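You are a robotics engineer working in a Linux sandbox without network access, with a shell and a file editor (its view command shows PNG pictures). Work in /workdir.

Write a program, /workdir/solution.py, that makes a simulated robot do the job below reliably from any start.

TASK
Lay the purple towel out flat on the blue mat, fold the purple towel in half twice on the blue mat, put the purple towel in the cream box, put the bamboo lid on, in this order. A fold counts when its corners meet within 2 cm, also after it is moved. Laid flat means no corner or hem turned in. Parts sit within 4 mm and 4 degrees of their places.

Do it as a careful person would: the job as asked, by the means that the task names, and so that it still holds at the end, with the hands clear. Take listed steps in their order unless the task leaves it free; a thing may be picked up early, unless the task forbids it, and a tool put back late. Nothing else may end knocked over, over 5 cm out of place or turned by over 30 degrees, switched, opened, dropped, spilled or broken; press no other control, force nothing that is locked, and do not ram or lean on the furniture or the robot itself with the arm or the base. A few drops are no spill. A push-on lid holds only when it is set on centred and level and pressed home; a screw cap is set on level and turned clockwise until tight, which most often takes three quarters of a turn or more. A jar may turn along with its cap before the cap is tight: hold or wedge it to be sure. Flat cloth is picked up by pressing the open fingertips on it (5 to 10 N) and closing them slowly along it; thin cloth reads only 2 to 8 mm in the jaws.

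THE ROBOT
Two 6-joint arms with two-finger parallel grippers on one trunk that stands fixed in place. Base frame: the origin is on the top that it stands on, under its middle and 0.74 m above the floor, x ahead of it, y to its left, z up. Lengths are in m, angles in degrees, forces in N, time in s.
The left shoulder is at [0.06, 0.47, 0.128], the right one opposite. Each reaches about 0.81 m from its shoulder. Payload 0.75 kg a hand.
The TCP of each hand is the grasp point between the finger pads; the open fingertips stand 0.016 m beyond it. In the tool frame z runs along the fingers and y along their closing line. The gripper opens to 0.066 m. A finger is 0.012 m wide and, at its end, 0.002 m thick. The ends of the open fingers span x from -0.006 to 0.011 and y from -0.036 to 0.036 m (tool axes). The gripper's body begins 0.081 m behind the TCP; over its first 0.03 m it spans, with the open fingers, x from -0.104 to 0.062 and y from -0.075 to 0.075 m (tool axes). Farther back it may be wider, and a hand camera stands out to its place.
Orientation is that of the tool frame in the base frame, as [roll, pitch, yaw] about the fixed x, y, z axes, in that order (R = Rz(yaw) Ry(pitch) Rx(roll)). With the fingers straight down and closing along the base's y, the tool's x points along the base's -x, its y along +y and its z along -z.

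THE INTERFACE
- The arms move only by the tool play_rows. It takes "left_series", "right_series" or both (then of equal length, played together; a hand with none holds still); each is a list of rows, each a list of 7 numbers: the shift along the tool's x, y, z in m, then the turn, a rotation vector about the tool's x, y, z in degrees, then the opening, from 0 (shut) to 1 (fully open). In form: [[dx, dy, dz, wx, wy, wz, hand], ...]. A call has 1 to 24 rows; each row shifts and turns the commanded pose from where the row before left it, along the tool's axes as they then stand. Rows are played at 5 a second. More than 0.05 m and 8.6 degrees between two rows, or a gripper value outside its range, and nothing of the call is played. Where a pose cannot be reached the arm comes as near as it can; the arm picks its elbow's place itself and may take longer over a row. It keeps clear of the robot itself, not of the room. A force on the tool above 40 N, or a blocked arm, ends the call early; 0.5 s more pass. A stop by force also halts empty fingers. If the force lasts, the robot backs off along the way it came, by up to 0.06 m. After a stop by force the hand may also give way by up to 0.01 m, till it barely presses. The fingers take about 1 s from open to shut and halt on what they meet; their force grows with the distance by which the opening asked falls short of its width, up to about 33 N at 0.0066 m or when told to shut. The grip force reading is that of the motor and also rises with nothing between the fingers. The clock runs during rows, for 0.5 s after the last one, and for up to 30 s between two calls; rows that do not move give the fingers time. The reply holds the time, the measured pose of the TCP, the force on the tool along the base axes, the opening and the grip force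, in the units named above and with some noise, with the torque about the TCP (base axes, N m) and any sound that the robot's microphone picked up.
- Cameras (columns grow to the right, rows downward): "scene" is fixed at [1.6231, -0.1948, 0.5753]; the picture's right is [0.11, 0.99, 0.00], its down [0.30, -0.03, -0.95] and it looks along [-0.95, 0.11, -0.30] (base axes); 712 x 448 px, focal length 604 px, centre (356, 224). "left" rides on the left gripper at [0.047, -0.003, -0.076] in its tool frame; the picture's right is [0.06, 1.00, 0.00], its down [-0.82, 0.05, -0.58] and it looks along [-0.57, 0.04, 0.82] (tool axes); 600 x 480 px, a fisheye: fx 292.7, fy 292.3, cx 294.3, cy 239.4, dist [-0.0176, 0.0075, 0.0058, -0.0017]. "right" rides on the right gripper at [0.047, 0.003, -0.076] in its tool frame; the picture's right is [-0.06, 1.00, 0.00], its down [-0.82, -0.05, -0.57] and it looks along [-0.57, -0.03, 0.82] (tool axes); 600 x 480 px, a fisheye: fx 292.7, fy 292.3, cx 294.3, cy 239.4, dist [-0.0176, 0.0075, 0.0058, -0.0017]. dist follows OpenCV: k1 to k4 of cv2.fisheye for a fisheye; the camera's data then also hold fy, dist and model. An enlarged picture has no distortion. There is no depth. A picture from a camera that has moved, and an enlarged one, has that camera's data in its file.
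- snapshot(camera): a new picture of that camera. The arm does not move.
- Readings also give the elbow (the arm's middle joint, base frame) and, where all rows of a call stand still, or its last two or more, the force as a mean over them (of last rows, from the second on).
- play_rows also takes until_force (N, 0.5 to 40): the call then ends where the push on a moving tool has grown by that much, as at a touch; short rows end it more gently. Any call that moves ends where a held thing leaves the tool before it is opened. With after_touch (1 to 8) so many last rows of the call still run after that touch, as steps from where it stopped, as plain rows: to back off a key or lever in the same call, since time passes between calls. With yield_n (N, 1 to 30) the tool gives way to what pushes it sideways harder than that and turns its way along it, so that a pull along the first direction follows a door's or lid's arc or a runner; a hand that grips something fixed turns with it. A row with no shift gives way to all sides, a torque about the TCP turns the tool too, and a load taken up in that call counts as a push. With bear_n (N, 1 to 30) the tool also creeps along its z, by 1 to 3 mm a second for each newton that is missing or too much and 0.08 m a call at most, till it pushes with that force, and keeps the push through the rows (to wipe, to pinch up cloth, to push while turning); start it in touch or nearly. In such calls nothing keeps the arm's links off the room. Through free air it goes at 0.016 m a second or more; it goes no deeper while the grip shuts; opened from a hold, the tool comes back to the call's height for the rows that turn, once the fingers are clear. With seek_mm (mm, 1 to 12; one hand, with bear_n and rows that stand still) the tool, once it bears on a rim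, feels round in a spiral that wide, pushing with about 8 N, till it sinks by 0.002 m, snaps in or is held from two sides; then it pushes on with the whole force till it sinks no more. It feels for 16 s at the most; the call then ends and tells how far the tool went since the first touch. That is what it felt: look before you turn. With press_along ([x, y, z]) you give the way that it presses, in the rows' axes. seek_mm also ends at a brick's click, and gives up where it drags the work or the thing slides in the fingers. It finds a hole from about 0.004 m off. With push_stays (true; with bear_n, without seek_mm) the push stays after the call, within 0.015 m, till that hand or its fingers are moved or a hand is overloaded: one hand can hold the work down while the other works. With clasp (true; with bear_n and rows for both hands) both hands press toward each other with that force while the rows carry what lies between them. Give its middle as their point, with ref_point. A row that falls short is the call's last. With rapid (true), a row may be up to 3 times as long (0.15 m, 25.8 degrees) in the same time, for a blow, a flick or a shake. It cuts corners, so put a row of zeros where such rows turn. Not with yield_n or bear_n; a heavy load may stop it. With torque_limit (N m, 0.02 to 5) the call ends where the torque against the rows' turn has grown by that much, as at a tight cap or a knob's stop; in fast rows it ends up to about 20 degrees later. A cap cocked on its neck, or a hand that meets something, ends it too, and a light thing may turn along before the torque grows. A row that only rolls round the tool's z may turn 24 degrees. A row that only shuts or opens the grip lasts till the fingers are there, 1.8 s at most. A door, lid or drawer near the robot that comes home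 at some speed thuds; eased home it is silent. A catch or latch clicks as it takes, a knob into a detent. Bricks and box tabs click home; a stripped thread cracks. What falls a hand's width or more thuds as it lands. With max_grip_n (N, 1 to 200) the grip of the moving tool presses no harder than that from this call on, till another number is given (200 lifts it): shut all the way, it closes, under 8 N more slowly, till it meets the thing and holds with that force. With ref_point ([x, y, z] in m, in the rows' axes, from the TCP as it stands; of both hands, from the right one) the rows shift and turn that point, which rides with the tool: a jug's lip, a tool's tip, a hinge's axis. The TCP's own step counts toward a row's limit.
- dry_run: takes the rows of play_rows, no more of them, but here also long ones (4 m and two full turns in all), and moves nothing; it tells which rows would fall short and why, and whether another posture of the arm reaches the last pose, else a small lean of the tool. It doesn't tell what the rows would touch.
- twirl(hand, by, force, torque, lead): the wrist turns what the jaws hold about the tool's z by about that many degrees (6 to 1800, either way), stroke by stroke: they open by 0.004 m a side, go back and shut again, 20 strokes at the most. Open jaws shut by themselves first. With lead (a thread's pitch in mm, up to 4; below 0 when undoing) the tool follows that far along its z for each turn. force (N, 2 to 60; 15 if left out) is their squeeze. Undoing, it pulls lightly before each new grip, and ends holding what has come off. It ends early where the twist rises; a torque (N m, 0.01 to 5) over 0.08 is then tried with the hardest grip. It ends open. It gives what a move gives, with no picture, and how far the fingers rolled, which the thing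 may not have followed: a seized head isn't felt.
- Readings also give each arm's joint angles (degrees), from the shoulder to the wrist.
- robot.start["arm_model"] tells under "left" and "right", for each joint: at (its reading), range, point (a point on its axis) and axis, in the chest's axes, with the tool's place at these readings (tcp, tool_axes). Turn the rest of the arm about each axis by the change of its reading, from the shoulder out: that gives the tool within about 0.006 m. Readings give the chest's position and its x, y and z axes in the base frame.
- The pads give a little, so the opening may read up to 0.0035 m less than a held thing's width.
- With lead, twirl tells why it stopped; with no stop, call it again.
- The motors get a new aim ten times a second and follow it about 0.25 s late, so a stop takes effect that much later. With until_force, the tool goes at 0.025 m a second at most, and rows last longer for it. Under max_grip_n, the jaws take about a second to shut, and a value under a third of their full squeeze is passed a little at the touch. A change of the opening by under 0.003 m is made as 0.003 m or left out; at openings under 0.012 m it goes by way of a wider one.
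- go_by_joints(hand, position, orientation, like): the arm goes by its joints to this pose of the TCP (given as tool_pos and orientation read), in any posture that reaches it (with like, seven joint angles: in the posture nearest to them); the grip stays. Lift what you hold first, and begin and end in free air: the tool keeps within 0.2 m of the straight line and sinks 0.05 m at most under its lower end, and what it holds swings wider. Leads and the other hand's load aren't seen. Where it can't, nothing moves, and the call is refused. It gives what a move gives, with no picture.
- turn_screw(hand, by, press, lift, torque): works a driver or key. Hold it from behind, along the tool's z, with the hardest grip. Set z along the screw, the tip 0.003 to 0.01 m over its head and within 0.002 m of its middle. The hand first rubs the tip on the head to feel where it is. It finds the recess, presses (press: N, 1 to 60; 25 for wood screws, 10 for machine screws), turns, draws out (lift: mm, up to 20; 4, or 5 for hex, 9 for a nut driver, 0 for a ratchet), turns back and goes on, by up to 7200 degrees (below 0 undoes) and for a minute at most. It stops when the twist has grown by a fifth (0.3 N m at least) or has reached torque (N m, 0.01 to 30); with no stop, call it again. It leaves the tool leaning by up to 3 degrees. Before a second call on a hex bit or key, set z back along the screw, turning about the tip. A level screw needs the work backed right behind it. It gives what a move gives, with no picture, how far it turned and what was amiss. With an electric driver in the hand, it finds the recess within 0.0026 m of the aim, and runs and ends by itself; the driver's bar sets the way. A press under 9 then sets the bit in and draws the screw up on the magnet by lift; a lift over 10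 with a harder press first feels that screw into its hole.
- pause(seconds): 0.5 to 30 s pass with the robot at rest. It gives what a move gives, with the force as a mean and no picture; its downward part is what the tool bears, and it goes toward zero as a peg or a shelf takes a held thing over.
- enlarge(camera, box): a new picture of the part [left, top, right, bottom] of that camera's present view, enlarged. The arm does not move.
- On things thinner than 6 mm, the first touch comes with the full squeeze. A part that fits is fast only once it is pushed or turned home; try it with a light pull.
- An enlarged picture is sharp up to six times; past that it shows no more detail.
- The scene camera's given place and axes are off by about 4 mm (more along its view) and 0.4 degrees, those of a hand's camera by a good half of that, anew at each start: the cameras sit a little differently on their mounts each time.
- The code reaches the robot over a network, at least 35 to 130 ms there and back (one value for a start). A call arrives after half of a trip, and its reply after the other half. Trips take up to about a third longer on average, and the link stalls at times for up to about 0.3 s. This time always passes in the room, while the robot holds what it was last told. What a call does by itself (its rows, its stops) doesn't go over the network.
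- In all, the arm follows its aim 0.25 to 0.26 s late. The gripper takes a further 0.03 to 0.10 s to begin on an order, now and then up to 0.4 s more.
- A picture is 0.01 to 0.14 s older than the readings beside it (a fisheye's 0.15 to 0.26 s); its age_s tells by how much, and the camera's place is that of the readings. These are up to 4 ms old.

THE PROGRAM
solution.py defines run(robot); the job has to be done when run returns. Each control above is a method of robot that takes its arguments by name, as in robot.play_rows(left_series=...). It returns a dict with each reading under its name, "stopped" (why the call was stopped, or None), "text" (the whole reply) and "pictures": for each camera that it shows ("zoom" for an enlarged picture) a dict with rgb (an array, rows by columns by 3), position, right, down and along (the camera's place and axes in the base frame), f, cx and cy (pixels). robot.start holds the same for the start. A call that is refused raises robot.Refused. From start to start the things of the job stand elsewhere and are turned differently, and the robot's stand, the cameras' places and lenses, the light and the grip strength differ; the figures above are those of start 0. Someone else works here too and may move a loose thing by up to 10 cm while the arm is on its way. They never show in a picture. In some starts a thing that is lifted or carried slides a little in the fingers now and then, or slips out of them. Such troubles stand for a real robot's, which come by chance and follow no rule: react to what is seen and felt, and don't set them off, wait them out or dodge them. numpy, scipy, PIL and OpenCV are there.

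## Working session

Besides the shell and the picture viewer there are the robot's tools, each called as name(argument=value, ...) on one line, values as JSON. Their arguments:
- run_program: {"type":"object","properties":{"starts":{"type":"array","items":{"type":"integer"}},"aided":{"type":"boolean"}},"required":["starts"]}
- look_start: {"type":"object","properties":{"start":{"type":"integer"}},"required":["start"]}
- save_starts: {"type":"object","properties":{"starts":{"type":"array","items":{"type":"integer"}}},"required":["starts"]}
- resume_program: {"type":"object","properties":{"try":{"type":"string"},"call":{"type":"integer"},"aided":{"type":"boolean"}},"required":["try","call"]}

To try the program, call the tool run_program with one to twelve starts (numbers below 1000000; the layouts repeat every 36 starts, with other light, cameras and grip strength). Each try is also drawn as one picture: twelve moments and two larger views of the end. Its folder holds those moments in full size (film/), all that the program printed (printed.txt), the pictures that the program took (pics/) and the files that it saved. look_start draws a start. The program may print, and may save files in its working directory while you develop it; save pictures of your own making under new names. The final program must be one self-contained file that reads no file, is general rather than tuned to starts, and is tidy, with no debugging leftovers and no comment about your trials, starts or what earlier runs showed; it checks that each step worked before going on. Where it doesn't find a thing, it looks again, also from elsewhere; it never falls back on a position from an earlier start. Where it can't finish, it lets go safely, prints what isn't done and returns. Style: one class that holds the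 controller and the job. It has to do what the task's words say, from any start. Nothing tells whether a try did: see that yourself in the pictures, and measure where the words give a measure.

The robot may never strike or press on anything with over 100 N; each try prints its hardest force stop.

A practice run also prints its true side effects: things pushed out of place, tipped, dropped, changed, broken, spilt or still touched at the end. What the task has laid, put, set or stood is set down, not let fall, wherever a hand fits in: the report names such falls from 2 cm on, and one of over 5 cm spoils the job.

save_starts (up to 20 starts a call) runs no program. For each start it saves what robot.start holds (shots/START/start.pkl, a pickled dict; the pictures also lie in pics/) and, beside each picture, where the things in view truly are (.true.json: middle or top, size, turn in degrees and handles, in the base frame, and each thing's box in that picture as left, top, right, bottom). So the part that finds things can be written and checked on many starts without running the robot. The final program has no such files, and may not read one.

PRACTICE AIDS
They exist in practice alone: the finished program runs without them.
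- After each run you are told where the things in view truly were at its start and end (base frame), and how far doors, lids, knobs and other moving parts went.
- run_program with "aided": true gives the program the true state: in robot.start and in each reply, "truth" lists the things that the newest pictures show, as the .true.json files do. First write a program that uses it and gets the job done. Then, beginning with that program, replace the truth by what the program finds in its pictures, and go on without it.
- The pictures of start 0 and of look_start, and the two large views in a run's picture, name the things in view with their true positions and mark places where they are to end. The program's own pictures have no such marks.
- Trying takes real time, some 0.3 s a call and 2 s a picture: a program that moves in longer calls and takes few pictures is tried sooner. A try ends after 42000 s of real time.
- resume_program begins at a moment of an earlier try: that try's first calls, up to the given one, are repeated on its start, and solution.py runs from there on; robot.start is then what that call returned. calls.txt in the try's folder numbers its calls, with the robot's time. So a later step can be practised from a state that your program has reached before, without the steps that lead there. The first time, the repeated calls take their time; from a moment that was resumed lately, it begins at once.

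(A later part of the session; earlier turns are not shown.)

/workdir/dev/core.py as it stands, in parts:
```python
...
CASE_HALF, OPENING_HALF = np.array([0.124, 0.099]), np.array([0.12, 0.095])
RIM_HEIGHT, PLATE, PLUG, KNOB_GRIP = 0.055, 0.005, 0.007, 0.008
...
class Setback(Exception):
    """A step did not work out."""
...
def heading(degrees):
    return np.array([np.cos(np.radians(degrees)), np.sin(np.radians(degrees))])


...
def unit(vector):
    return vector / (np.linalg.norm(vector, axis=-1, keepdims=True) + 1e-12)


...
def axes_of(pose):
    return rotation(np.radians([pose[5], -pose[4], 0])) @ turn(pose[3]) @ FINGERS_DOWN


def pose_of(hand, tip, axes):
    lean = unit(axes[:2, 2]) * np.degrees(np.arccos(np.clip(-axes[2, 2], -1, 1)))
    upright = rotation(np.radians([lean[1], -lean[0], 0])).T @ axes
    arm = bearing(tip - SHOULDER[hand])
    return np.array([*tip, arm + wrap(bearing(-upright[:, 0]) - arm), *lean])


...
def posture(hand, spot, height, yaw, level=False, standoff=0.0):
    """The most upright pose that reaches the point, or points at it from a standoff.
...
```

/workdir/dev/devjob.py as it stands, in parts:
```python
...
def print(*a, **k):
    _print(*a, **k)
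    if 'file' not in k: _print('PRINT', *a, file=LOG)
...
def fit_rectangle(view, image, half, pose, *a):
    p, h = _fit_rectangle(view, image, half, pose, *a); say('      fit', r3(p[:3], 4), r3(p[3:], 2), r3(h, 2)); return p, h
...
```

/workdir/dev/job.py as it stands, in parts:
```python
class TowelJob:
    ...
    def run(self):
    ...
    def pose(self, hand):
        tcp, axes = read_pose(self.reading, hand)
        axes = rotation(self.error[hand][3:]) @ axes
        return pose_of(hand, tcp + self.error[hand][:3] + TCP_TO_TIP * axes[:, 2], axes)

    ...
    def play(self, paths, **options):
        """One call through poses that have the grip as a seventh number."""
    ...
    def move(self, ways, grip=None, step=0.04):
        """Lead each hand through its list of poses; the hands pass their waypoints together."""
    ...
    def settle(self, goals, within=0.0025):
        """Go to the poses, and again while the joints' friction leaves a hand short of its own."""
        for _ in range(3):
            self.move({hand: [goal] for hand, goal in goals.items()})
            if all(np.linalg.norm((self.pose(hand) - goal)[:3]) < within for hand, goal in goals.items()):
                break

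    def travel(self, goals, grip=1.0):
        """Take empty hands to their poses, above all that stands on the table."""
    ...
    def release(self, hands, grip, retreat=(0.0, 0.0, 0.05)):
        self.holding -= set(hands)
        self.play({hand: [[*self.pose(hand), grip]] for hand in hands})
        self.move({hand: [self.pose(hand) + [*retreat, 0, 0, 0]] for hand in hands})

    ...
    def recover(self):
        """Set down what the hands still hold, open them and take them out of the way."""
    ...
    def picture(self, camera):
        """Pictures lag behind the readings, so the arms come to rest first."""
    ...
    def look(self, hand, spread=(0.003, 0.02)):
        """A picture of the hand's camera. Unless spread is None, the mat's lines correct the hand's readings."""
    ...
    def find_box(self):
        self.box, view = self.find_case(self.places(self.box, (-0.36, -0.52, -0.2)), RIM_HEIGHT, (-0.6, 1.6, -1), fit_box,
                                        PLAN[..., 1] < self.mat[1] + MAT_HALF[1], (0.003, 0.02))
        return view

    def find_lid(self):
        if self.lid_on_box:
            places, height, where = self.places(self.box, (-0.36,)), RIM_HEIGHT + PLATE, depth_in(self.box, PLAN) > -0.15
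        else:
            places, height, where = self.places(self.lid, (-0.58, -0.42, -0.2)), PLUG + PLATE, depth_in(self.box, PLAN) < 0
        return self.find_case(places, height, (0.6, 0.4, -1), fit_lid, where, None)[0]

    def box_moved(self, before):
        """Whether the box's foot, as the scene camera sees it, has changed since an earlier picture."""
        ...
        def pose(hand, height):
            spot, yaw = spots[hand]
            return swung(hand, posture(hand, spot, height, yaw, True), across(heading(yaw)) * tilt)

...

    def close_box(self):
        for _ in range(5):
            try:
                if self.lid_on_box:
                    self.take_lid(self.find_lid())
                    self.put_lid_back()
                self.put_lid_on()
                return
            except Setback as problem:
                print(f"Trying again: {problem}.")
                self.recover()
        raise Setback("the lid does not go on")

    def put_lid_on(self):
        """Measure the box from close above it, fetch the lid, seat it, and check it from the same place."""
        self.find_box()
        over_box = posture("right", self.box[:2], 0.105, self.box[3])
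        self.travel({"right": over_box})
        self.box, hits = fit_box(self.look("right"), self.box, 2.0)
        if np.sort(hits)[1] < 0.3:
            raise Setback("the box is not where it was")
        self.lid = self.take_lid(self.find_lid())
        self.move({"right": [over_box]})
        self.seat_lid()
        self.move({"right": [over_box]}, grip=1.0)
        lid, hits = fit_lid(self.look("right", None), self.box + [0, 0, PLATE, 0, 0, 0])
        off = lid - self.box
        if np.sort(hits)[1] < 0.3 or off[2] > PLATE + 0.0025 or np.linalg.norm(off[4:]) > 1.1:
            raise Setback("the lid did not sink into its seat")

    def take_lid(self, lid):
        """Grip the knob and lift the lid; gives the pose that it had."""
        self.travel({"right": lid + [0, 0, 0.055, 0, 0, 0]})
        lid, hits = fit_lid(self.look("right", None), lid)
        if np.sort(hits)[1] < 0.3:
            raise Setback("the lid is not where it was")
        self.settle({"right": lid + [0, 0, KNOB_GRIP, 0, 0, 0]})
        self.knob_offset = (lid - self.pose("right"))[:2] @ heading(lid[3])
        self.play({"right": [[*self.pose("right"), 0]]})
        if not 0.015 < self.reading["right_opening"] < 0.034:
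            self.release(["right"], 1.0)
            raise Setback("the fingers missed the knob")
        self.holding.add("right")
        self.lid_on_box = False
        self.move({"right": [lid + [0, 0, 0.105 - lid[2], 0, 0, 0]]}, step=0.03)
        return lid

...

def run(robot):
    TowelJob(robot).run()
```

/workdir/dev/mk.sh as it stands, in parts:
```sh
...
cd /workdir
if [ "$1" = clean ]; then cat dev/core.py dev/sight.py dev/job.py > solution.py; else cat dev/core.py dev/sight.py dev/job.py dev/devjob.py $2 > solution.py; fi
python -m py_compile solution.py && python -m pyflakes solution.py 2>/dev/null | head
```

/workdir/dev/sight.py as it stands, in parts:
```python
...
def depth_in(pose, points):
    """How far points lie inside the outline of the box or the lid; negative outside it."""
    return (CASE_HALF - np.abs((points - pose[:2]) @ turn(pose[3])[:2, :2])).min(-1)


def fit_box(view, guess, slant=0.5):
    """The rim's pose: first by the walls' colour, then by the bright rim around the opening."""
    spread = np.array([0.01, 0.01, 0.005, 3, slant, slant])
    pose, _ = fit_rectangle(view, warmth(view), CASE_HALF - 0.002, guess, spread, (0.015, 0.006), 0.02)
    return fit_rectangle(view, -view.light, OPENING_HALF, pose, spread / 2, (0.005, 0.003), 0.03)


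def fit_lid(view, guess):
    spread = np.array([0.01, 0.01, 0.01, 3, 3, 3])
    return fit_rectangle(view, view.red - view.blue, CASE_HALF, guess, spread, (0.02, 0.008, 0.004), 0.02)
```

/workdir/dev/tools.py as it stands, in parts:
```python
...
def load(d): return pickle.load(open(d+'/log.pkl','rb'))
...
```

```bash
cd /workdir; cut -c1-260 runs/013_start21/log.txt | sed -n 1,140p
```

```text
STEP find_mat at #0 t0.0 v0
    #1 scene v0
    #2 t5.7 w14 n17 |l [0.3003, 0.3179, 0.3001] [179.5, -0.7, 180.0] F[-0.7, -2.0, -4.2] o0.0661 g0.0 |r [0.2983, -0.0362, 0.3107] [167.5, 6.9, 179.3] F[-6.8, -13.1, -9.3] o0.0661 g0.1 
    #4 look left v1 True [-7.7  4.4  0.4] [-1.4  0.  -4.8] pose [ 0.293  0.322  0.285 -4.786 -0.645 -0.884] cpu 0.1
    #5 look right v2 True [ 2.7 -0.4 -0.7] [-0.6  1.  -3.4] pose [ 0.303 -0.033  0.295 -3.436  6.666 11.429] cpu 0.2
STEP put_lid_on at #5 t6.7 v3
STEP find_box at #5 t6.7 v3
    #6 t9.1 w5 n7 |l [0.3021, 0.4213, 0.2697] [179.0, 0.5, -175.3] F[5.3, -2.6, 4.5] o0.0661 g0.1 |r [0.309, -0.1978, 0.3204] [179.5, 0.5, -176.6] F[7.2, 8.0, 6.9] o0.0661 g0.0 
    #8 look right v3 True [ 2.3 -0.8  0.8] [-0.7  0.5 -3.5] pose [ 0.311 -0.199  0.305 -0.11  -0.012 -0.322] cpu 0.1
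      fit [0.3345, -0.2017, 0.053] [-0.84, 1.31, 0.5] [0.41, 1.0, 0.47, 1.0]
      fit [0.338, -0.2028, 0.0526] [-1.26, 0.93, 0.42] [0.28, 1.0, 1.0, 1.0]
  BOX [0.338, -0.2028, 0.0526, -1.265, 0.9349, 0.4167] lid None [('cream box', {'centre': [0.336, -0.203, 0.028], 'yaw': 89.0, 'tilt': 0}), ('bamboo lid', {'centre': [0.358, -0.424, 0.017], 'yaw': 88.0, 'tilt': 0})]
    #9 t13.7 w9 n7 |r [0.3339, -0.2041, 0.1278] [178.6, 1.3, -177.5] F[1.6, 0.5, 2.4] o0.0661 g0.0 
    #11 look right v4 True [ 2.2 -0.6 -0.1] [-0.7  0.5 -3.7] pose [ 0.336 -0.205  0.111 -1.323  0.764  0.621] cpu 0.1
      fit [0.3441, -0.2008, 0.0513] [-2.64, -1.9, -1.19] [0.0, 1.0, 0.47, 0.62]
      fit [0.3389, -0.2016, 0.0545] [-1.63, -0.39, -0.4] [0.0, 1.0, 0.53, 0.62]
    #12 t17.3 w6 n9 |l [0.299, 0.421, 0.2656] [179.0, 0.3, -175.3] F[5.7, -0.6, 3.6] o0.0661 g0.1 |r [0.3092, -0.4215, 0.275] [179.9, -1.1, -176.5] F[-0.5, 2.1, -5.5] o0.0661 g0.1 
    #14 look right v5 False [ 2.2 -0.6 -0.1] [-0.7  0.5 -3.7] pose [ 0.311 -0.422  0.259 -0.246 -1.565 -0.544] cpu 0.0
      fit [0.3606, -0.4278, 0.0113] [-1.87, 0.5, -0.76] [1.0, 1.0, 1.0, 1.0]
STEP take_lid at #14 t18.4 v6
      lid ([0.336, -0.203, 0.028], 89.0, 0) ([0.358, -0.424, 0.017], 88.0, 0)
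    #15 t21.7 w8 n7 |r [0.3608, -0.4282, 0.0915] [179.9, 2.7, -177.9] F[0.8, -1.0, 3.5] o0.0661 g0.0 
    #17 look right v6 False [ 2.2 -0.6 -0.1] [-0.7  0.5 -3.7] pose [ 0.364 -0.429  0.075 -1.621  2.136 -0.625] cpu 0.0
      fit [0.3604, -0.4256, 0.0105] [-1.74, 0.34, -1.0] [0.0, 0.97, 0.53, 0.69]
      lid ([0.336, -0.203, 0.028], 89.0, 0) ([0.358, -0.424, 0.017], 88.0, 0)
    #18 t23.9 w2 n2 |r [0.3583, -0.4257, 0.0348] [-179.7, 1.2, -178.4] F[1.4, -0.5, 2.6] o0.0661 g0.0 
      lid ([0.336, -0.203, 0.028], 89.0, 0) ([0.358, -0.426, 0.017], 88.0, 0)
    #19 t25.2 w4 n1 |r [0.3568, -0.4253, 0.033] [-179.8, 0.8, -178.3] F[0.6, 0.3, 5.0] o0.0227 g33.0 
      lid ([0.336, -0.203, 0.028], 89.0, 0) ([0.354, -0.426, 0.095], 88.0, 1)
    #20 t26.4 w4 n3 |r [0.3529, -0.4257, 0.1111] [-179.5, -1.0, -178.3] F[0.1, -1.4, -6.4] o0.0227 g33.1 
  BOX [0.3389, -0.2016, 0.0545, -1.6292, -0.3921, -0.4014] lid None [('cream box', {'centre': [0.336, -0.203, 0.028], 'yaw': 89.0, 'tilt': 0}), ('bamboo lid', {'centre': [0.354, -0.426, 0.095], 'yaw': 88.0, 'tilt': 1})]
      lid ([0.336, -0.203, 0.028], 89.0, 0) ([0.336, -0.206, 0.111], 90.0, 0)
    #21 t28.2 w5 n6 |r [0.3339, -0.2035, 0.1271] [179.6, 1.5, -176.7] F[-6.1, -6.4, -3.6] o0.0227 g33.2 
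STEP seat_lid at #21 t28.2 v7
    #23 look right v7 False [ 2.2 -0.6 -0.1] [-0.7  0.5 -3.7] pose [ 0.337 -0.203  0.111 -0.527  0.938 -0.263] cpu 0.0
      fit [0.3376, -0.2028, 0.1056] [-0.12, 0.98, -0.21] [0.0, 0.47, 0.41, 0.44]
      lid ([0.336, -0.203, 0.028], 89.0, 0) ([0.34, -0.198, 0.086], 89.0, 1)
    #24 t30.2 w3 n1 |r [0.3385, -0.1962, 0.1026] [179.1, 1.1, -177.9] F[1.1, 1.2, 1.7] o0.0227 g33.4 
      lid ([0.336, -0.203, 0.028], 89.0, 0) ([0.34, -0.204, 0.079], 88.0, 1)
    #25 t31.0 w3 n1 |r [0.338, -0.2014, 0.0947] [179.9, 0.2, -178.6] F[1.2, 0.8, 2.3] o0.0227 g33.2 
      lid ([0.336, -0.205, 0.028], 89.0, 0) ([0.342, -0.204, 0.069], 89.0, 2)
    #26 t36.0 w20 n22 |r [0.3403, -0.202, 0.0836] [179.7, 0.1, -178.8] F[4.4, 4.7, 6.3] o0.0224 g32.8 
      lid ([0.336, -0.205, 0.028], 89.0, 0) ([0.342, -0.204, 0.069], 89.0, 2)
    #27 t37.1 w4 n1 |r [0.3395, -0.2026, 0.0828] [179.9, -0.1, -178.8] F[1.7, 2.1, 1.9] o0.0395 g0.1 
      lid ([0.336, -0.205, 0.028], 89.0, 0) ([0.342, -0.204, 0.069], 89.0, 2)
    #28 t37.9 w2 n1 |r [0.3365, -0.2058, 0.106] [-179.0, -1.3, -178.8] F[-0.8, -0.6, -3.7] o0.0395 g0.1 
  BOX [0.3389, -0.2016, 0.0545, -1.6292, -0.3921, -0.4014] lid [0.3604, -0.4256, 0.0105, -1.738, 0.3441, -1.0049] [('cream box', {'centre': [0.336, -0.205, 0.028], 'yaw': 89.0, 'tilt': 0}), ('bamboo lid', {'centre': [0.342, -0.204, 0.069], 'yaw': 89.0, 'tilt':
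      lid ([0.336, -0.205, 0.028], 89.0, 0) ([0.342, -0.204, 0.069], 89.0, 2)
    #29 t39.1 w3 n1 |r [0.3383, -0.2041, 0.1229] [179.4, 0.5, -178.4] F[0.7, -0.2, -3.9] o0.0655 g0.1 
    #31 look right v8 False [ 2.2 -0.6 -0.1] [-0.7  0.5 -3.7] pose [ 0.34  -0.204  0.107 -2.035  0.059  0.03 ] cpu 0.0
      fit [0.3442, -0.2029, 0.0627] [-1.35, 1.84, -0.03] [0.0, 1.0, 0.53, 0.62]
SETBACK in put_lid_on: the lid did not sink into its seat
  BOX [0.3389, -0.2016, 0.0545, -1.6292, -0.3921, -0.4014] lid [0.3604, -0.4256, 0.0105, -1.738, 0.3441, -1.0049] [('cream box', {'centre': [0.336, -0.205, 0.028], 'yaw': 89.0, 'tilt': 0}), ('bamboo lid', {'centre': [0.342, -0.204, 0.069], 'yaw': 89.0, 'tilt':
PRINT Trying again: the lid did not sink into its seat.
STEP recover at #31 t40.2 v9
      lid ([0.336, -0.205, 0.028], 89.0, 0) ([0.342, -0.204, 0.069], 89.0, 2)
    #32 t42.6 w6 n8 |l [0.298, 0.4206, 0.2644] [178.6, 0.0, -175.1] F[-4.3, 1.8, -4.4] o0.0661 g0.0 |r [0.2772, -0.3552, 0.255] [179.4, 1.0, -155.6] F[1.7, 2.2, -1.4] o0.0655 g0.0 
      lid ([0.336, -0.205, 0.028], 89.0, 0) ([0.342, -0.204, 0.069], 89.0, 2)
    #33 t44.6 w6 n7 |l [0.3003, 0.4199, 0.2653] [178.3, 0.1, -175.1] F[-4.4, 2.2, -4.6] o0.0661 g0.1 |r [0.3185, -0.2031, 0.3369] [179.0, 1.2, -177.9] F[-6.2, -7.6, -8.4] o0.0655 g0.0 
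    #35 look right v9 False [ 2.2 -0.6 -0.1] [-0.7  0.5 -3.7] pose [ 0.321 -0.204  0.321 -1.626  0.662  0.317] cpu 0.1
      lid ([0.336, -0.205, 0.028], 89.0, 0) ([0.342, -0.204, 0.069], 89.0, 2)
    #36 t50.4 w11 n14 |l [0.3004, 0.4195, 0.2658] [178.5, 0.0, -175.1] F[-4.0, -1.3, -4.7] o0.0661 g0.0 |r [0.3116, -0.1623, 0.3321] [179.3, -0.9, 93.7] F[0.7, -1.1, -0.1] o0.0655 g0.0 
    #38 look right v10 False [ 2.2 -0.6 -0.1] [-0.7  0.5 -3.7] pose [  0.314  -0.163   0.316 -90.146   0.137   0.35 ] cpu 0.0
      lid ([0.336, -0.205, 0.028], 89.0, 0) ([0.342, -0.204, 0.069], 89.0, 2)
    #39 t53.7 w5 n3 |l [0.3007, 0.4194, 0.2662] [178.5, 0.1, -175.1] F[-1.4, -0.1, -2.1] o0.0661 g0.0 |r [0.309, -0.1958, 0.3287] [179.7, -0.4, 93.8] F[2.6, 4.1, 1.7] o0.0655 g0.0 
    #41 look right v11 False [ 2.2 -0.6 -0.1] [-0.7  0.5 -3.7] pose [  0.311  -0.197   0.313 -89.839  -0.367  -0.348] cpu 0.0
      fit [0.3214, -0.2084, 0.0755] [-90.62, 1.64, -3.06] [1.0, 0.0, 0.03, 0.84]
      lid ([0.336, -0.205, 0.028], 89.0, 0) ([0.342, -0.204, 0.069], 89.0, 2)
    #42 t59.9 w11 n14 |l [0.3008, 0.4195, 0.2663] [178.6, 0.1, -175.1] F[2.9, -0.3, 1.8] o0.0661 g0.1 |r [0.3079, -0.2022, 0.3306] [179.5, 0.7, -176.2] F[6.4, 8.3, 7.1] o0.0655 g0.0 
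    #44 look right v12 False [ 2.2 -0.6 -0.1] [-0.7  0.5 -3.7] pose [ 0.31  -0.203  0.315  0.066  0.134 -0.148] cpu 0.0
      fit [0.3454, -0.2002, 0.072] [-2.95, -3.47, -2.16] [0.66, 1.0, 0.44, 1.0]
STEP take_lid at #44 t60.9 v13
      lid ([0.336, -0.205, 0.028], 89.0, 0) ([0.342, -0.204, 0.069], 89.0, 2)
    #45 t64.1 w8 n7 |r [0.3413, -0.2006, 0.1501] [-179.2, -1.8, -179.0] F[0.8, 1.3, 4.5] o0.0655 g0.0 
    #47 look right v13 False [ 2.2 -0.6 -0.1] [-0.7  0.5 -3.7] pose [ 0.343 -0.202  0.134 -2.731 -2.407 -1.462] cpu 0.0
      fit [0.3434, -0.2031, 0.0623] [-1.41, 1.86, -0.0] [0.0, 1.0, 0.53, 0.75]
      lid ([0.336, -0.205, 0.028], 89.0, 0) ([0.342, -0.204, 0.069], 89.0, 2)
    #48 t66.3 w3 n2 |r [0.3417, -0.2058, 0.0873] [179.3, 1.8, -178.4] F[1.3, 1.3, 3.0] o0.0655 g0.1 
      lid ([0.336, -0.205, 0.028], 89.0, 0) ([0.342, -0.204, 0.069], 89.0, 2)
    #49 t67.1 w2 n1 |r [0.341, -0.2034, 0.0853] [179.3, 2.6, -177.5] F[2.1, 0.0, 2.1] o0.0655 g0.1 
      lid ([0.336, -0.205, 0.028], 89.0, 0) ([0.342, -0.206, 0.069], 89.0, 2)
    #50 t68.5 w4 n1 |r [0.3409, -0.2035, 0.0851] [179.4, 2.6, -177.6] F[0.6, -0.8, 5.7] o0.023 g32.8 
      lid ([0.335, -0.207, 0.028], 89.0, 0) ([0.338, -0.208, 0.09], 89.0, 1)
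    #51 t69.4 w3 n2 |r [0.3365, -0.2055, 0.1068] [-179.2, 0.8, -177.6] F[0.7, -0.5, -7.3] o0.0227 g32.8 
  BOX [0.3389, -0.2016, 0.0545, -1.6292, -0.3921, -0.4014] lid [0.3604, -0.4256, 0.0105, -1.738, 0.3441, -1.0049] [('cream box', {'centre': [0.335, -0.207, 0.028], 'yaw': 89.0, 'tilt': 0}), ('bamboo lid', {'centre': [0.338, -0.208, 0.09], 'yaw': 89.0, 'tilt': 
STEP put_lid_back at #51 t69.4 v14
      lid ([0.335, -0.207, 0.028], 89.0, 0) ([0.364, -0.417, 0.046], 88.0, 3)
    #52 t71.8 w8 n9 |r [0.3633, -0.4169, 0.0618] [179.0, 2.5, -178.0] F[0.1, -0.4, 0.7] o0.0227 g32.9 
      lid ([0.335, -0.207, 0.028], 89.0, 0) ([0.364, -0.417, 0.039], 88.0, 3)
    #53 t73.7 w7 n7 |r [0.3639, -0.417, 0.0552] [179.0, 2.6, -178.0] F[1.0, 0.0, 2.1] o0.0227 g32.5 
      lid ([0.335, -0.207, 0.028], 89.0, 0) ([0.365, -0.417, 0.017], 88.0, 0)
    #54 t74.7 w3 n1 |r [0.3642, -0.4175, 0.055] [179.2, 2.7, -177.9] F[1.5, -1.4, 3.0] o0.0398 g0.1 
      lid ([0.335, -0.207, 0.028], 89.0, 0) ([0.365, -0.417, 0.017], 88.0, 0)
    #55 t75.7 w2 n2 |r [0.3579, -0.4178, 0.0961] [179.2, 1.1, -177.9] F[0.3, -0.8, -4.1] o0.0398 g0.0 
STEP put_lid_on at #55 t75.7 v14
STEP find_box at #55 t75.7 v14
      lid ([0.335, -0.207, 0.028], 89.0, 0) ([0.365, -0.417, 0.017], 88.0, 0)
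    #56 t78.2 w6 n10 |l [0.3004, 0.4197, 0.2659] [178.6, 0.1, -175.1] F[2.5, -1.1, 1.6] o0.0661 g0.1 |r [0.3203, -0.1991, 0.3319] [179.5, 1.2, -177.7] F[-6.1, -7.3, -7.4] o0.0658 g0.0 
    #58 look right v14 True [ 2.8 -0.4  1.1] [-0.7  0.5 -3.5] pose [ 0.323 -0.2    0.318 -1.196  0.652 -0.214] cpu 0.1
      fit [0.3341, -0.2056, 0.0534] [-0.7, 1.13, 0.54] [0.41, 1.0, 0.38, 1.0]
      fit [0.3376, -0.2071, 0.0529] [-1.16, 0.8, 0.43] [0.34, 1.0, 1.0, 1.0]
  BOX [0.3376, -0.2071, 0.0529, -1.1564, 0.8015, 0.4317] lid [0.3604, -0.4256, 0.0105, -1.738, 0.3441, -1.0049] [('cream box', {'centre': [0.335, -0.207, 0.028], 'yaw': 89.0, 'tilt': 0}), ('bamboo lid', {'centre': [0.365, -0.417, 0.017], 'yaw': 88.0, 'tilt': 0
      lid ([0.335, -0.207, 0.028], 89.0, 0) ([0.365, -0.417, 0.017], 88.0, 0)
    #59 t82.9 w8 n8 |r [0.3345, -0.2055, 0.1247] [178.6, 1.6, -177.5] F[1.0, 1.8, 2.9] o0.0658 g0.1 
    #61 look right v15 True [ 2.6 -0.6  0.4] [-0.7  0.6 -3.7] pose [ 0.337 -0.206  0.109 -1.228  1.052  0.725] cpu 0.1
      fit [0.3427, -0.2048, 0.0518] [-2.4, -1.69, -1.08] [0.0, 1.0, 0.41, 0.59]
      fit [0.3377, -0.2058, 0.0547] [-1.56, -0.25, -0.42] [0.0, 1.0, 0.53, 0.59]
      lid ([0.335, -0.207, 0.028], 89.0, 0) ([0.365, -0.417, 0.017], 88.0, 0)
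    #62 t86.6 w6 n9 |l [0.3003, 0.4197, 0.2659] [178.6, 0.2, -175.3] F[2.3, -1.2, 2.3] o0.0661 g0.1 |r [0.3402, -0.4213, 0.2721] [179.9, -1.1, -178.3] F[-1.1, 1.5, -4.7] o0.0658 g0.0 
    #64 look right v16 False [ 2.6 -0.6  0.4] [-0.7  0.6 -3.7] pose [ 0.342 -0.422  0.257 -2.058 -1.674 -0.5  ] cpu 0.0
      fit [0.3683, -0.4205, 0.0114] [-2.15, 0.29, -0.69] [1.0, 1.0, 1.0, 1.0]
STEP take_lid at #64 t87.7 v17
      lid ([0.335, -0.207, 0.028], 89.0, 0) ([0.365, -0.417, 0.017], 88.0, 0)
    #65 t90.8 w7 n7 |r [0.3685, -0.4201, 0.0947] [179.7, 2.5, -178.3] F[1.0, -0.3, 2.2] o0.0658 g0.0 
    #67 look right v17 False [ 2.6 -0.6  0.4] [-0.7  0.6 -3.7] pose [ 0.372 -0.421  0.079 -2.031  1.931 -0.429] cpu 0.0
      fit [0.3676, -0.4183, 0.0108] [-1.98, 0.3, -0.84] [0.0, 1.0, 0.56, 0.69]
      lid ([0.335, -0.207, 0.028], 89.0, 0) ([0.365, -0.417, 0.017], 88.0, 0)
    #68 t93.0 w3 n2 |r [0.3648, -0.4199, 0.0341] [-179.8, 0.9, -178.4] F[1.0, -0.5, 3.3] o0.0658 g0.1 
      lid ([0.335, -0.207, 0.028], 89.0, 0) ([0.365, -0.42, 0.017], 88.0, 0)
    #69 t94.4 w4 n1 |r [0.3645, -0.419, 0.0323] [-179.7, 0.9, -178.3] F[1.8, 1.3, 5.2] o0.0227 g32.8 
      lid ([0.335, -0.207, 0.028], 89.0, 0) ([0.359, -0.419, 0.092], 88.0, 1)
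    #70 t95.5 w4 n3 |r [0.3589, -0.4188, 0.1107] [-179.4, -1.1, -178.3] F[-0.1, -1.4, -6.0] o0.0249 g32.4 
  BOX [0.3377, -0.2058, 0.0547, -1.5605, -0.2472, -0.4179] lid [0.3604, -0.4256, 0.0105, -1.738, 0.3441, -1.0049] [('cream box', {'centre': [0.335, -0.207, 0.028], 'yaw': 89.0, 'tilt': 0}), ('bamboo lid', {'centre': [0.359, -0.419, 0.092], 'yaw': 88.0, 'tilt':
      lid ([0.335, -0.207, 0.028], 89.0, 0) ([0.337, -0.212, 0.106], 89.0, 3)
    #71 t97.3 w5 n6 |r [0.3352, -0.2102, 0.1257] [179.3, 1.4, -177.1] F[-6.4, -5.7, -3.7] o0.0249 g33.2 
STEP seat_lid at #71 t97.3 v18
    #73 look right v18 False [ 2.6 -0.6  0.4] [-0.7  0.6 -3.7] pose [ 0.338 -0.21   0.11  -0.937  0.834  0.037] cpu 0.0
      fit [0.3395, -0.2098, 0.1007] [-0.65, 3.06, -0.19] [0.0, 0.53, 0.44, 0.53]
      lid ([0.335, -0.207, 0.028], 89.0, 0) ([0.336, -0.205, 0.081], 89.0, 0)
    #74 t99.3 w3 n1 |r [0.3346, -0.2027, 0.1002] [179.6, -1.4, -177.7] F[-6.1, -4.6, -2.6] o0.0249 g32.9 
      lid ([0.335, -0.207, 0.028], 89.0, 0) ([0.338, -0.208, 0.079], 88.0, 1)
    #75 t100.0 w2 n1 |r [0.3372, -0.2053, 0.0986] [179.6, -1.7, -178.2] F[-5.0, -4.5, -2.3] o0.0249 g32.8 
      lid ([0.335, -0.208, 0.028], 89.0, 0) ([0.344, -0.207, 0.069], 88.0, 2)
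    #76 t105.0 w17 n22 |r [0.3429, -0.2048, 0.0849] [179.3, -1.7, -178.4] F[3.8, 2.5, 7.4] o0.023 g33.1 
      lid ([0.335, -0.208, 0.028], 89.0, 0) ([0.344, -0.207, 0.069], 88.0, 2)
    #77 t106.0 w3 n1 |r [0.3422, -0.2048, 0.0832] [179.1, -1.7, -178.5] F[4.9, 2.6, 2.1] o0.0398 g0.1 
      lid ([0.335, -0.208, 0.028], 89.0, 0) ([0.344, -0.207, 0.069], 88.0, 2)
    #78 t106.8 w2 n1 |r [0.3388, -0.2075, 0.1067] [-180.0, -2.8, -178.4] F[-0.2, -1.2, -3.7] o0.0398 g0.0 
  BOX [0.3377, -0.2058, 0.0547, -1.5605, -0.2472, -0.4179] lid [0.3676, -0.4183, 0.0108, -1.9843, 0.298, -0.8424] [('cream box', {'centre': [0.335, -0.208, 0.028], 'yaw': 89.0, 'tilt': 0}), ('bamboo lid', {'centre': [0.344, -0.207, 0.069], 'yaw': 88.0, 'tilt':
      lid ([0.335, -0.208, 0.028], 89.0, 0) ([0.344, -0.207, 0.069], 88.0, 2)
```

```bash
cd /workdir; ls runs/013_start10; cat runs/013_start10/printed.txt; grep -n "SETBACK\|lid (\|STEP" runs/013_start10/log.txt | cut -c1-150 | head -40; python - <<'E'
import json,glob
import numpy as np
B=[];Ld=[];M=[]
for s in range(36):
    t=json.load(open(glob.glob(f'/workdir/shots/{s}/**/*scene*.true.json',recursive=True)[0]))
    t=t if isinstance(t,list) else t.get('things',t)
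    d={x['name']:x for x in t}
    print(s,*[(n[:5],d[n].get('centre'),d[n].get('yaw')) for n in ('blue mat','cream box','bamboo lid') if n in d],[n for n in d if n not in ('blue mat','cream box','bamboo lid','purple towel')])
E
```

```text
calls.txt
film
film.png
log.pkl
log.txt
notes.pkl
pics
printed.txt
solution.py
states
Trying again: the load slipped out of the fingers.
Trying again: the lid did not sink into its seat.
1:STEP find_mat at #0 t0.0 v0
6:STEP put_lid_on at #5 t6.7 v3
7:STEP find_box at #5 t6.7 v3
22:STEP take_lid at #17 t23.1 v7
23:      lid ([0.286, -0.207, 0.028], 109.0, 0) ([0.302, -0.488, 0.017], 92.0, 0)
27:      lid ([0.286, -0.207, 0.028], 109.0, 0) ([0.302, -0.488, 0.017], 92.0, 0)
29:      lid ([0.286, -0.207, 0.028], 109.0, 0) ([0.302, -0.487, 0.017], 92.0, 0)
31:      lid ([0.286, -0.207, 0.028], 109.0, 0) ([0.298, -0.493, 0.017], 92.0, 0)
33:SETBACK in take_lid: the load slipped out of the fingers
35:SETBACK in put_lid_on: the load slipped out of the fingers
38:STEP recover at #23 t31.9 v8
39:      lid ([0.286, -0.207, 0.028], 109.0, 0) ([0.298, -0.493, 0.017], 92.0, 0)
41:STEP put_lid_on at #24 t33.9 v8
42:STEP find_box at #24 t33.9 v8
43:      lid ([0.286, -0.207, 0.028], 109.0, 0) ([0.298, -0.493, 0.017], 92.0, 0)
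49:      lid ([0.286, -0.207, 0.028], 109.0, 0) ([0.298, -0.493, 0.017], 92.0, 0)
54:      lid ([0.286, -0.207, 0.028], 109.0, 0) ([0.298, -0.493, 0.017], 92.0, 0)
58:STEP take_lid at #33 t45.6 v11
59:      lid ([0.286, -0.207, 0.028], 109.0, 0) ([0.298, -0.493, 0.017], 92.0, 0)
63:      lid ([0.286, -0.207, 0.028], 109.0, 0) ([0.298, -0.493, 0.017], 92.0, 0)
65:      lid ([0.286, -0.207, 0.028], 109.0, 0) ([0.298, -0.492, 0.017], 92.0, 0)
67:      lid ([0.286, -0.207, 0.028], 109.0, 0) ([0.296, -0.494, 0.095], 91.0, 1)
70:      lid ([0.286, -0.207, 0.028], 109.0, 0) ([0.292, -0.214, 0.111], 108.0, 1)
72:STEP seat_lid at #40 t56.3 v12
75:      lid ([0.286, -0.207, 0.028], 109.0, 0) ([0.29, -0.205, 0.085], 109.0, 1)
77:      lid ([0.286, -0.207, 0.028], 109.0, 0) ([0.285, -0.206, 0.078], 110.0, 0)
79:      lid ([0.284, -0.208, 0.028], 110.0, 0) ([0.285, -0.205, 0.069], 110.0, 2)
81:      lid ([0.284, -0.208, 0.028], 110.0, 0) ([0.284, -0.205, 0.069], 110.0, 2)
83:      lid ([0.284, -0.208, 0.028], 110.0, 0) ([0.284, -0.205, 0.069], 110.0, 2)
86:      lid ([0.284, -0.208, 0.028], 110.0, 0) ([0.284, -0.205, 0.069], 110.0, 2)
90:SETBACK in put_lid_on: the lid did not sink into its seat
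93:STEP recover at #50 t69.1 v14
94:      lid ([0.284, -0.208, 0.028], 110.0, 0) ([0.284, -0.205, 0.069], 110.0, 2)
96:      lid ([0.284, -0.208, 0.028], 110.0, 0) ([0.284, -0.205, 0.069], 110.0, 2)
100:STEP take_lid at #54 t74.7 v15
101:      lid ([0.284, -0.208, 0.028], 110.0, 0) ([0.284, -0.205, 0.069], 110.0, 2)
105:      lid ([0.284, -0.208, 0.028], 110.0, 0) ([0.284, -0.205, 0.069], 110.0, 2)
107:      lid ([0.284, -0.208, 0.028], 110.0, 0) ([0.284, -0.205, 0.069], 110.0, 2)
109:      lid ([0.283, -0.208, 0.028], 109.0, 0) ([0.284, -0.209, 0.092], 109.0, 2)
112:STEP put_lid_back at #60 t82.8 v16
0 ('blue ', None, 90.0) ('cream', [0.322, -0.229, 0.028], 95.0) ('bambo', [0.288, -0.491, 0.017], 91.0) ['mirror pan']
1 ('blue ', None, 90.0) ('cream', [0.334, -0.176, 0.028], 92.0) ('bambo', [0.326, -0.416, 0.017], 94.0) []
2 ('blue ', None, 90.0) ('cream', [0.372, -0.181, 0.028], 96.0) ('bambo', [0.326, -0.444, 0.017], 93.0) []
3 ('blue ', None, 90.0) ('cream', [0.308, -0.28, 0.028], 98.0) ('bambo', [0.312, -0.527, 0.017], 97.0) ['lamp cover board']
4 ('blue ', None, 90.0) ('cream', [0.357, -0.284, 0.028], 78.0) ('bambo', [0.386, -0.536, 0.017], 90.0) ['tube lamp body', 'plug-in lamp tube']
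5 ('blue ', None, 90.0) ('cream', [0.285, -0.24, 0.028], 84.0) ('bambo', [0.327, -0.482, 0.017], 97.0) []
6 ('blue ', None, 90.0) ('cream', [0.319, -0.274, 0.028], 109.0) ('bambo', [0.366, -0.528, 0.017], 89.0) []
7 ('blue ', None, 90.0) ('cream', [0.325, -0.252, 0.028], 84.0) ('bambo', [0.355, -0.535, 0.017], 88.0) []
8 ('blue ', None, 90.0) ('cream', [0.334, -0.226, 0.028], 86.0) ('bambo', [0.292, -0.47, 0.017], 94.0) []
9 ('blue ', None, 90.0) ('cream', [0.367, -0.194, 0.028], 93.0) ('bambo', [0.324, -0.425, 0.017], 90.0) []
10 ('blue ', None, 90.0) ('cream', [0.286, -0.207, 0.028], 109.0) ('bambo', [0.302, -0.488, 0.017], 92.0) []
11 ('blue ', None, 90.0) ('cream', [0.378, -0.266, 0.028], 78.0) ('bambo', [0.325, -0.509, 0.017], 87.0) []
12 ('blue ', None, 90.0) ('cream', [0.269, -0.245, 0.028], 90.0) ('bambo', [0.334, -0.474, 0.017], 90.0) []
13 ('blue ', None, 90.0) ('cream', [0.379, -0.181, 0.028], 95.0) ('bambo', [0.394, -0.43, 0.017], 88.0) []
14 ('blue ', None, 90.0) ('cream', [0.372, -0.27, 0.028], 91.0) ('bambo', [0.349, -0.54, 0.017], 93.0) []
15 ('blue ', None, 90.0) ('cream', [0.316, -0.211, 0.028], 66.0) ('bambo', [0.333, -0.477, 0.017], 93.0) []
16 ('blue ', None, 90.0) ('cream', [0.332, -0.167, 0.028], 106.0) ('bambo', [0.332, -0.438, 0.017], 92.0) []
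17 ('blue ', None, 90.0) ('cream', [0.336, -0.264, 0.028], 93.0) ('bambo', [0.338, -0.518, 0.017], 81.0) []
18 ('blue ', None, 90.0) ('cream', [0.379, -0.269, 0.028], 84.0) ('bambo', [0.385, -0.528, 0.017], 97.0) ['mirror pan', 'lamp cover board']
19 ('blue ', None, 90.0) ('cream', [0.355, -0.268, 0.028], 83.0) ('bambo', [0.369, -0.525, 0.017], 96.0) ['lamp cover board']
20 ('blue ', None, 90.0) ('cream', [0.327, -0.303, 0.028], 89.0) ('bambo', [0.387, -0.525, 0.017], 89.0) []
21 ('blue ', None, 90.0) ('cream', [0.336, -0.203, 0.028], 89.0) ('bambo', [0.358, -0.424, 0.017], 88.0) []
22 ('blue ', None, 90.0) ('cream', [0.38, -0.289, 0.028], 85.0) ('bambo', [0.347, -0.518, 0.017], 93.0) []
23 ('blue ', None, 90.0) ('cream', [0.383, -0.289, 0.028], 94.0) ('bambo', [0.378, -0.538, 0.017], 94.0) []
24 ('blue ', None, 90.0) ('cream', [0.344, -0.177, 0.028], 91.0) ('bambo', [0.338, -0.428, 0.017], 91.0) ['plug-in lamp tube']
25 ('blue ', None, 90.0) ('cream', [0.355, -0.169, 0.028], 89.0) ('bambo', [0.385, -0.437, 0.017], 85.0) []
26 ('blue ', None, 90.0) ('cream', [0.373, -0.171, 0.028], 90.0) ('bambo', [0.324, -0.425, 0.017], 97.0) []
27 ('blue ', None, 90.0) ('cream', [0.32, -0.164, 0.028], 79.0) ('bambo', [0.378, -0.419, 0.017], 90.0) []
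28 ('blue ', None, 90.0) ('cream', [0.32, -0.265, 0.028], 97.0) ('bambo', [0.333, -0.518, 0.017], 81.0) []
29 ('blue ', None, 90.0) ('cream', [0.328, -0.22, 0.028], 69.0) ('bambo', [0.303, -0.489, 0.017], 92.0) []
30 ('blue ', None, 90.0) ('cream', [0.351, -0.185, 0.028], 84.0) ('bambo', [0.385, -0.436, 0.017], 89.0) ['mirror pan', 'lamp cover board']
31 ('blue ', None, 90.0) ('cream', [0.279, -0.221, 0.028], 75.0) ('bambo', [0.331, -0.491, 0.017], 91.0) ['mirror pan']
32 ('blue ', None, 90.0) ('cream', [0.328, -0.163, 0.028], 86.0) ('bambo', [0.389, -0.423, 0.017], 83.0) []
33 ('blue ', None, 90.0) ('cream', [0.287, -0.227, 0.028], 76.0) ('bambo', [0.305, -0.472, 0.017], 90.0) []
34 ('blue ', None, 90.0) ('cream', [0.39, -0.293, 0.028], 85.0) ('bambo', [0.351, -0.538, 0.017], 88.0) ['mirror pan', 'lamp cover board']
35 ('blue ', None, 90.0) ('cream', [0.385, -0.168, 0.028], 113.0) ('bambo', [0.384, -0.441, 0.017], 89.0) []
```

```bash
cd /workdir; cp dev/job.py dev/job_v2.py; python - <<'E'
s=open('dev/job.py').read()
a=s.index("    def close_box(self):"); b=s.index("def run(robot):\n    TowelJob")
new='''    def close_box(self):
        for _ in range(5):
            try:
                if self.lid_on_box:
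                    self.grip_knob(self.find_lid())
                    self.put_lid_back()
                self.put_lid_on()
                return
            except Setback as problem:
                print(f"Trying again: {problem}.")
                self.recover()
        raise Setback("the lid does not go on")

    def put_lid_on(self):
        """Measure the box from close above it, fetch the lid, seat it, and check it from the same place."""
        self.find_box()
        over_box = posture("right", self.box[:2], LID_CARRY, self.box[3])
        self.travel({"right": over_box})
        self.box, hits = fit_box(self.look("right"), self.box, 2.0)
        if np.sort(hits)[1] < 0.3:
            raise Setback("the box is not where it was")
        before = self.picture("scene")
        self.lid = self.grip_knob(self.find_lid())
        self.move({"right": [self.lid + [0, 0, LID_CARRY - self.lid[2], 0, 0, 0], over_box]})
        seated = self.box + [0, 0, PLATE, 0, 0, 0]
        seat = self.held_lid()(seated)
        if self.box_moved(before):
            raise Setback("the box was moved")
        self.settle({"right": seat + [0, 0, PLUG + 0.007, 0, 0, 0]}, 0.002)
        downhill = np.zeros(2)
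        for _ in range(4):
            self.work_in(0.006 * downhill, seat[2])
            self.move({"right": [over_box]}, grip=1.0)
            lid, hits = fit_lid(self.look("right", None), seated)
            off = lid - seated
            if np.sort(hits)[1] < 0.3:
                break
            if off[2] < 0.0025 and np.linalg.norm(off[4:]) < 1.0:
                return
            downhill = -unit(off[4:])
            self.grip_knob(lid)
            seat[2] = seated[2] + KNOB_GRIP
        raise Setback("the lid did not sink into its seat")

    def grip_knob(self, lid):
        """Take the lid by its knob; gives the lid's pose as seen from close by."""
        self.travel({"right": lid + [0, 0, 0.055, 0, 0, 0]})
        lid, hits = fit_lid(self.look("right", None), lid)
        if np.sort(hits)[1] < 0.3:
            raise Setback("the lid is not where it was")
        self.settle({"right": lid + [0, 0, KNOB_GRIP, 0, 0, 0]})
        self.knob_offset = (lid - self.pose("right"))[:2] @ heading(lid[3])
        self.play({"right": [[*self.pose("right"), 0]]})
        if not 0.015 < self.reading["right_opening"] < 0.034:
            self.release(["right"], 1.0)
            raise Setback("the fingers missed the knob")
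        self.holding.add("right")
        return lid

    def held_lid(self):
        """A function that gives the hand's pose for a pose of the lid, as the lid now sits in the fingers."""
        view, hand = self.look("right", None), self.pose("right")
        guess = hand + [*self.knob_offset * heading(hand[3]), -KNOB_GRIP, 0, 0, 0]
        lid, hits = fit_rectangle(view, view.red - view.blue, CASE_HALF, guess,
                                  np.array([0.001, 0.001, 0.005, 3, 4, 4]), (0.025, 0.01, 0.004), 0.02)
        if np.sort(hits)[1] < 0.1:
            raise Setback("the lid cannot be made out in the hand")
        offset, twist = (hand - lid)[:3] @ axes_of(lid), axes_of(lid).T @ axes_of(hand)
        return lambda goal: pose_of("right", goal[:3] + axes_of(goal) @ offset, axes_of(goal) @ twist)

    def work_in(self, shift, height):
        """Circle the lid under a light push until its plug sinks into the box, and let go of it."""
        for radius in (0.008, 0.013):
            circle = [shift + radius * heading(self.box[3] + angle) for angle in range(0, 421, 30)]
            here = self.pose("right")
            self.play({"right": [[*(here + [*spot, 0, 0, 0, 0]), 0] for spot in [(0, 0)] * 5 + circle + [shift] * 3]}, bear_n=3)
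            if abs(self.pose("right")[2] - height) < 0.005:
                self.lid_on_box = True
                self.release(["right"], 0.6, (0, 0, 0.035))
                return
        raise Setback("the lid does not find its seat")

    def put_lid_back(self):
        now = self.pose("right")
        self.lid_on_box = self.lid_on_box and depth_in(self.box, now[:2]) < 0
        above = np.array([*now[:2], LID_CARRY, now[3], 0, 0]), self.lid + [0, 0, LID_CARRY - self.lid[2], 0, 0, 0]
        self.move({"right": [*above, self.lid + [0, 0, 0.03, 0, 0, 0]]})
        self.settle({"right": self.lid + [0, 0, KNOB_GRIP + 0.002, 0, 0, 0]}, 0.004)
        self.release(["right"], 0.6)


'''
s=s[:a]+new+s[b:]
s=s.replace("        self.lid_on_box = self.lid_on_box and depth_in(self.box, now[:2]) < 0\n","        self.lid_on_box = False\n")
open('dev/job.py','w').write(s)
E
grep -n "lid_on_box" dev/job.py
```

```text
16:        self.lid_on_box = self.just_moved = False
256:        if self.lid_on_box:
523:                if self.lid_on_box:
597:                self.lid_on_box = True
604:        self.lid_on_box = False
```

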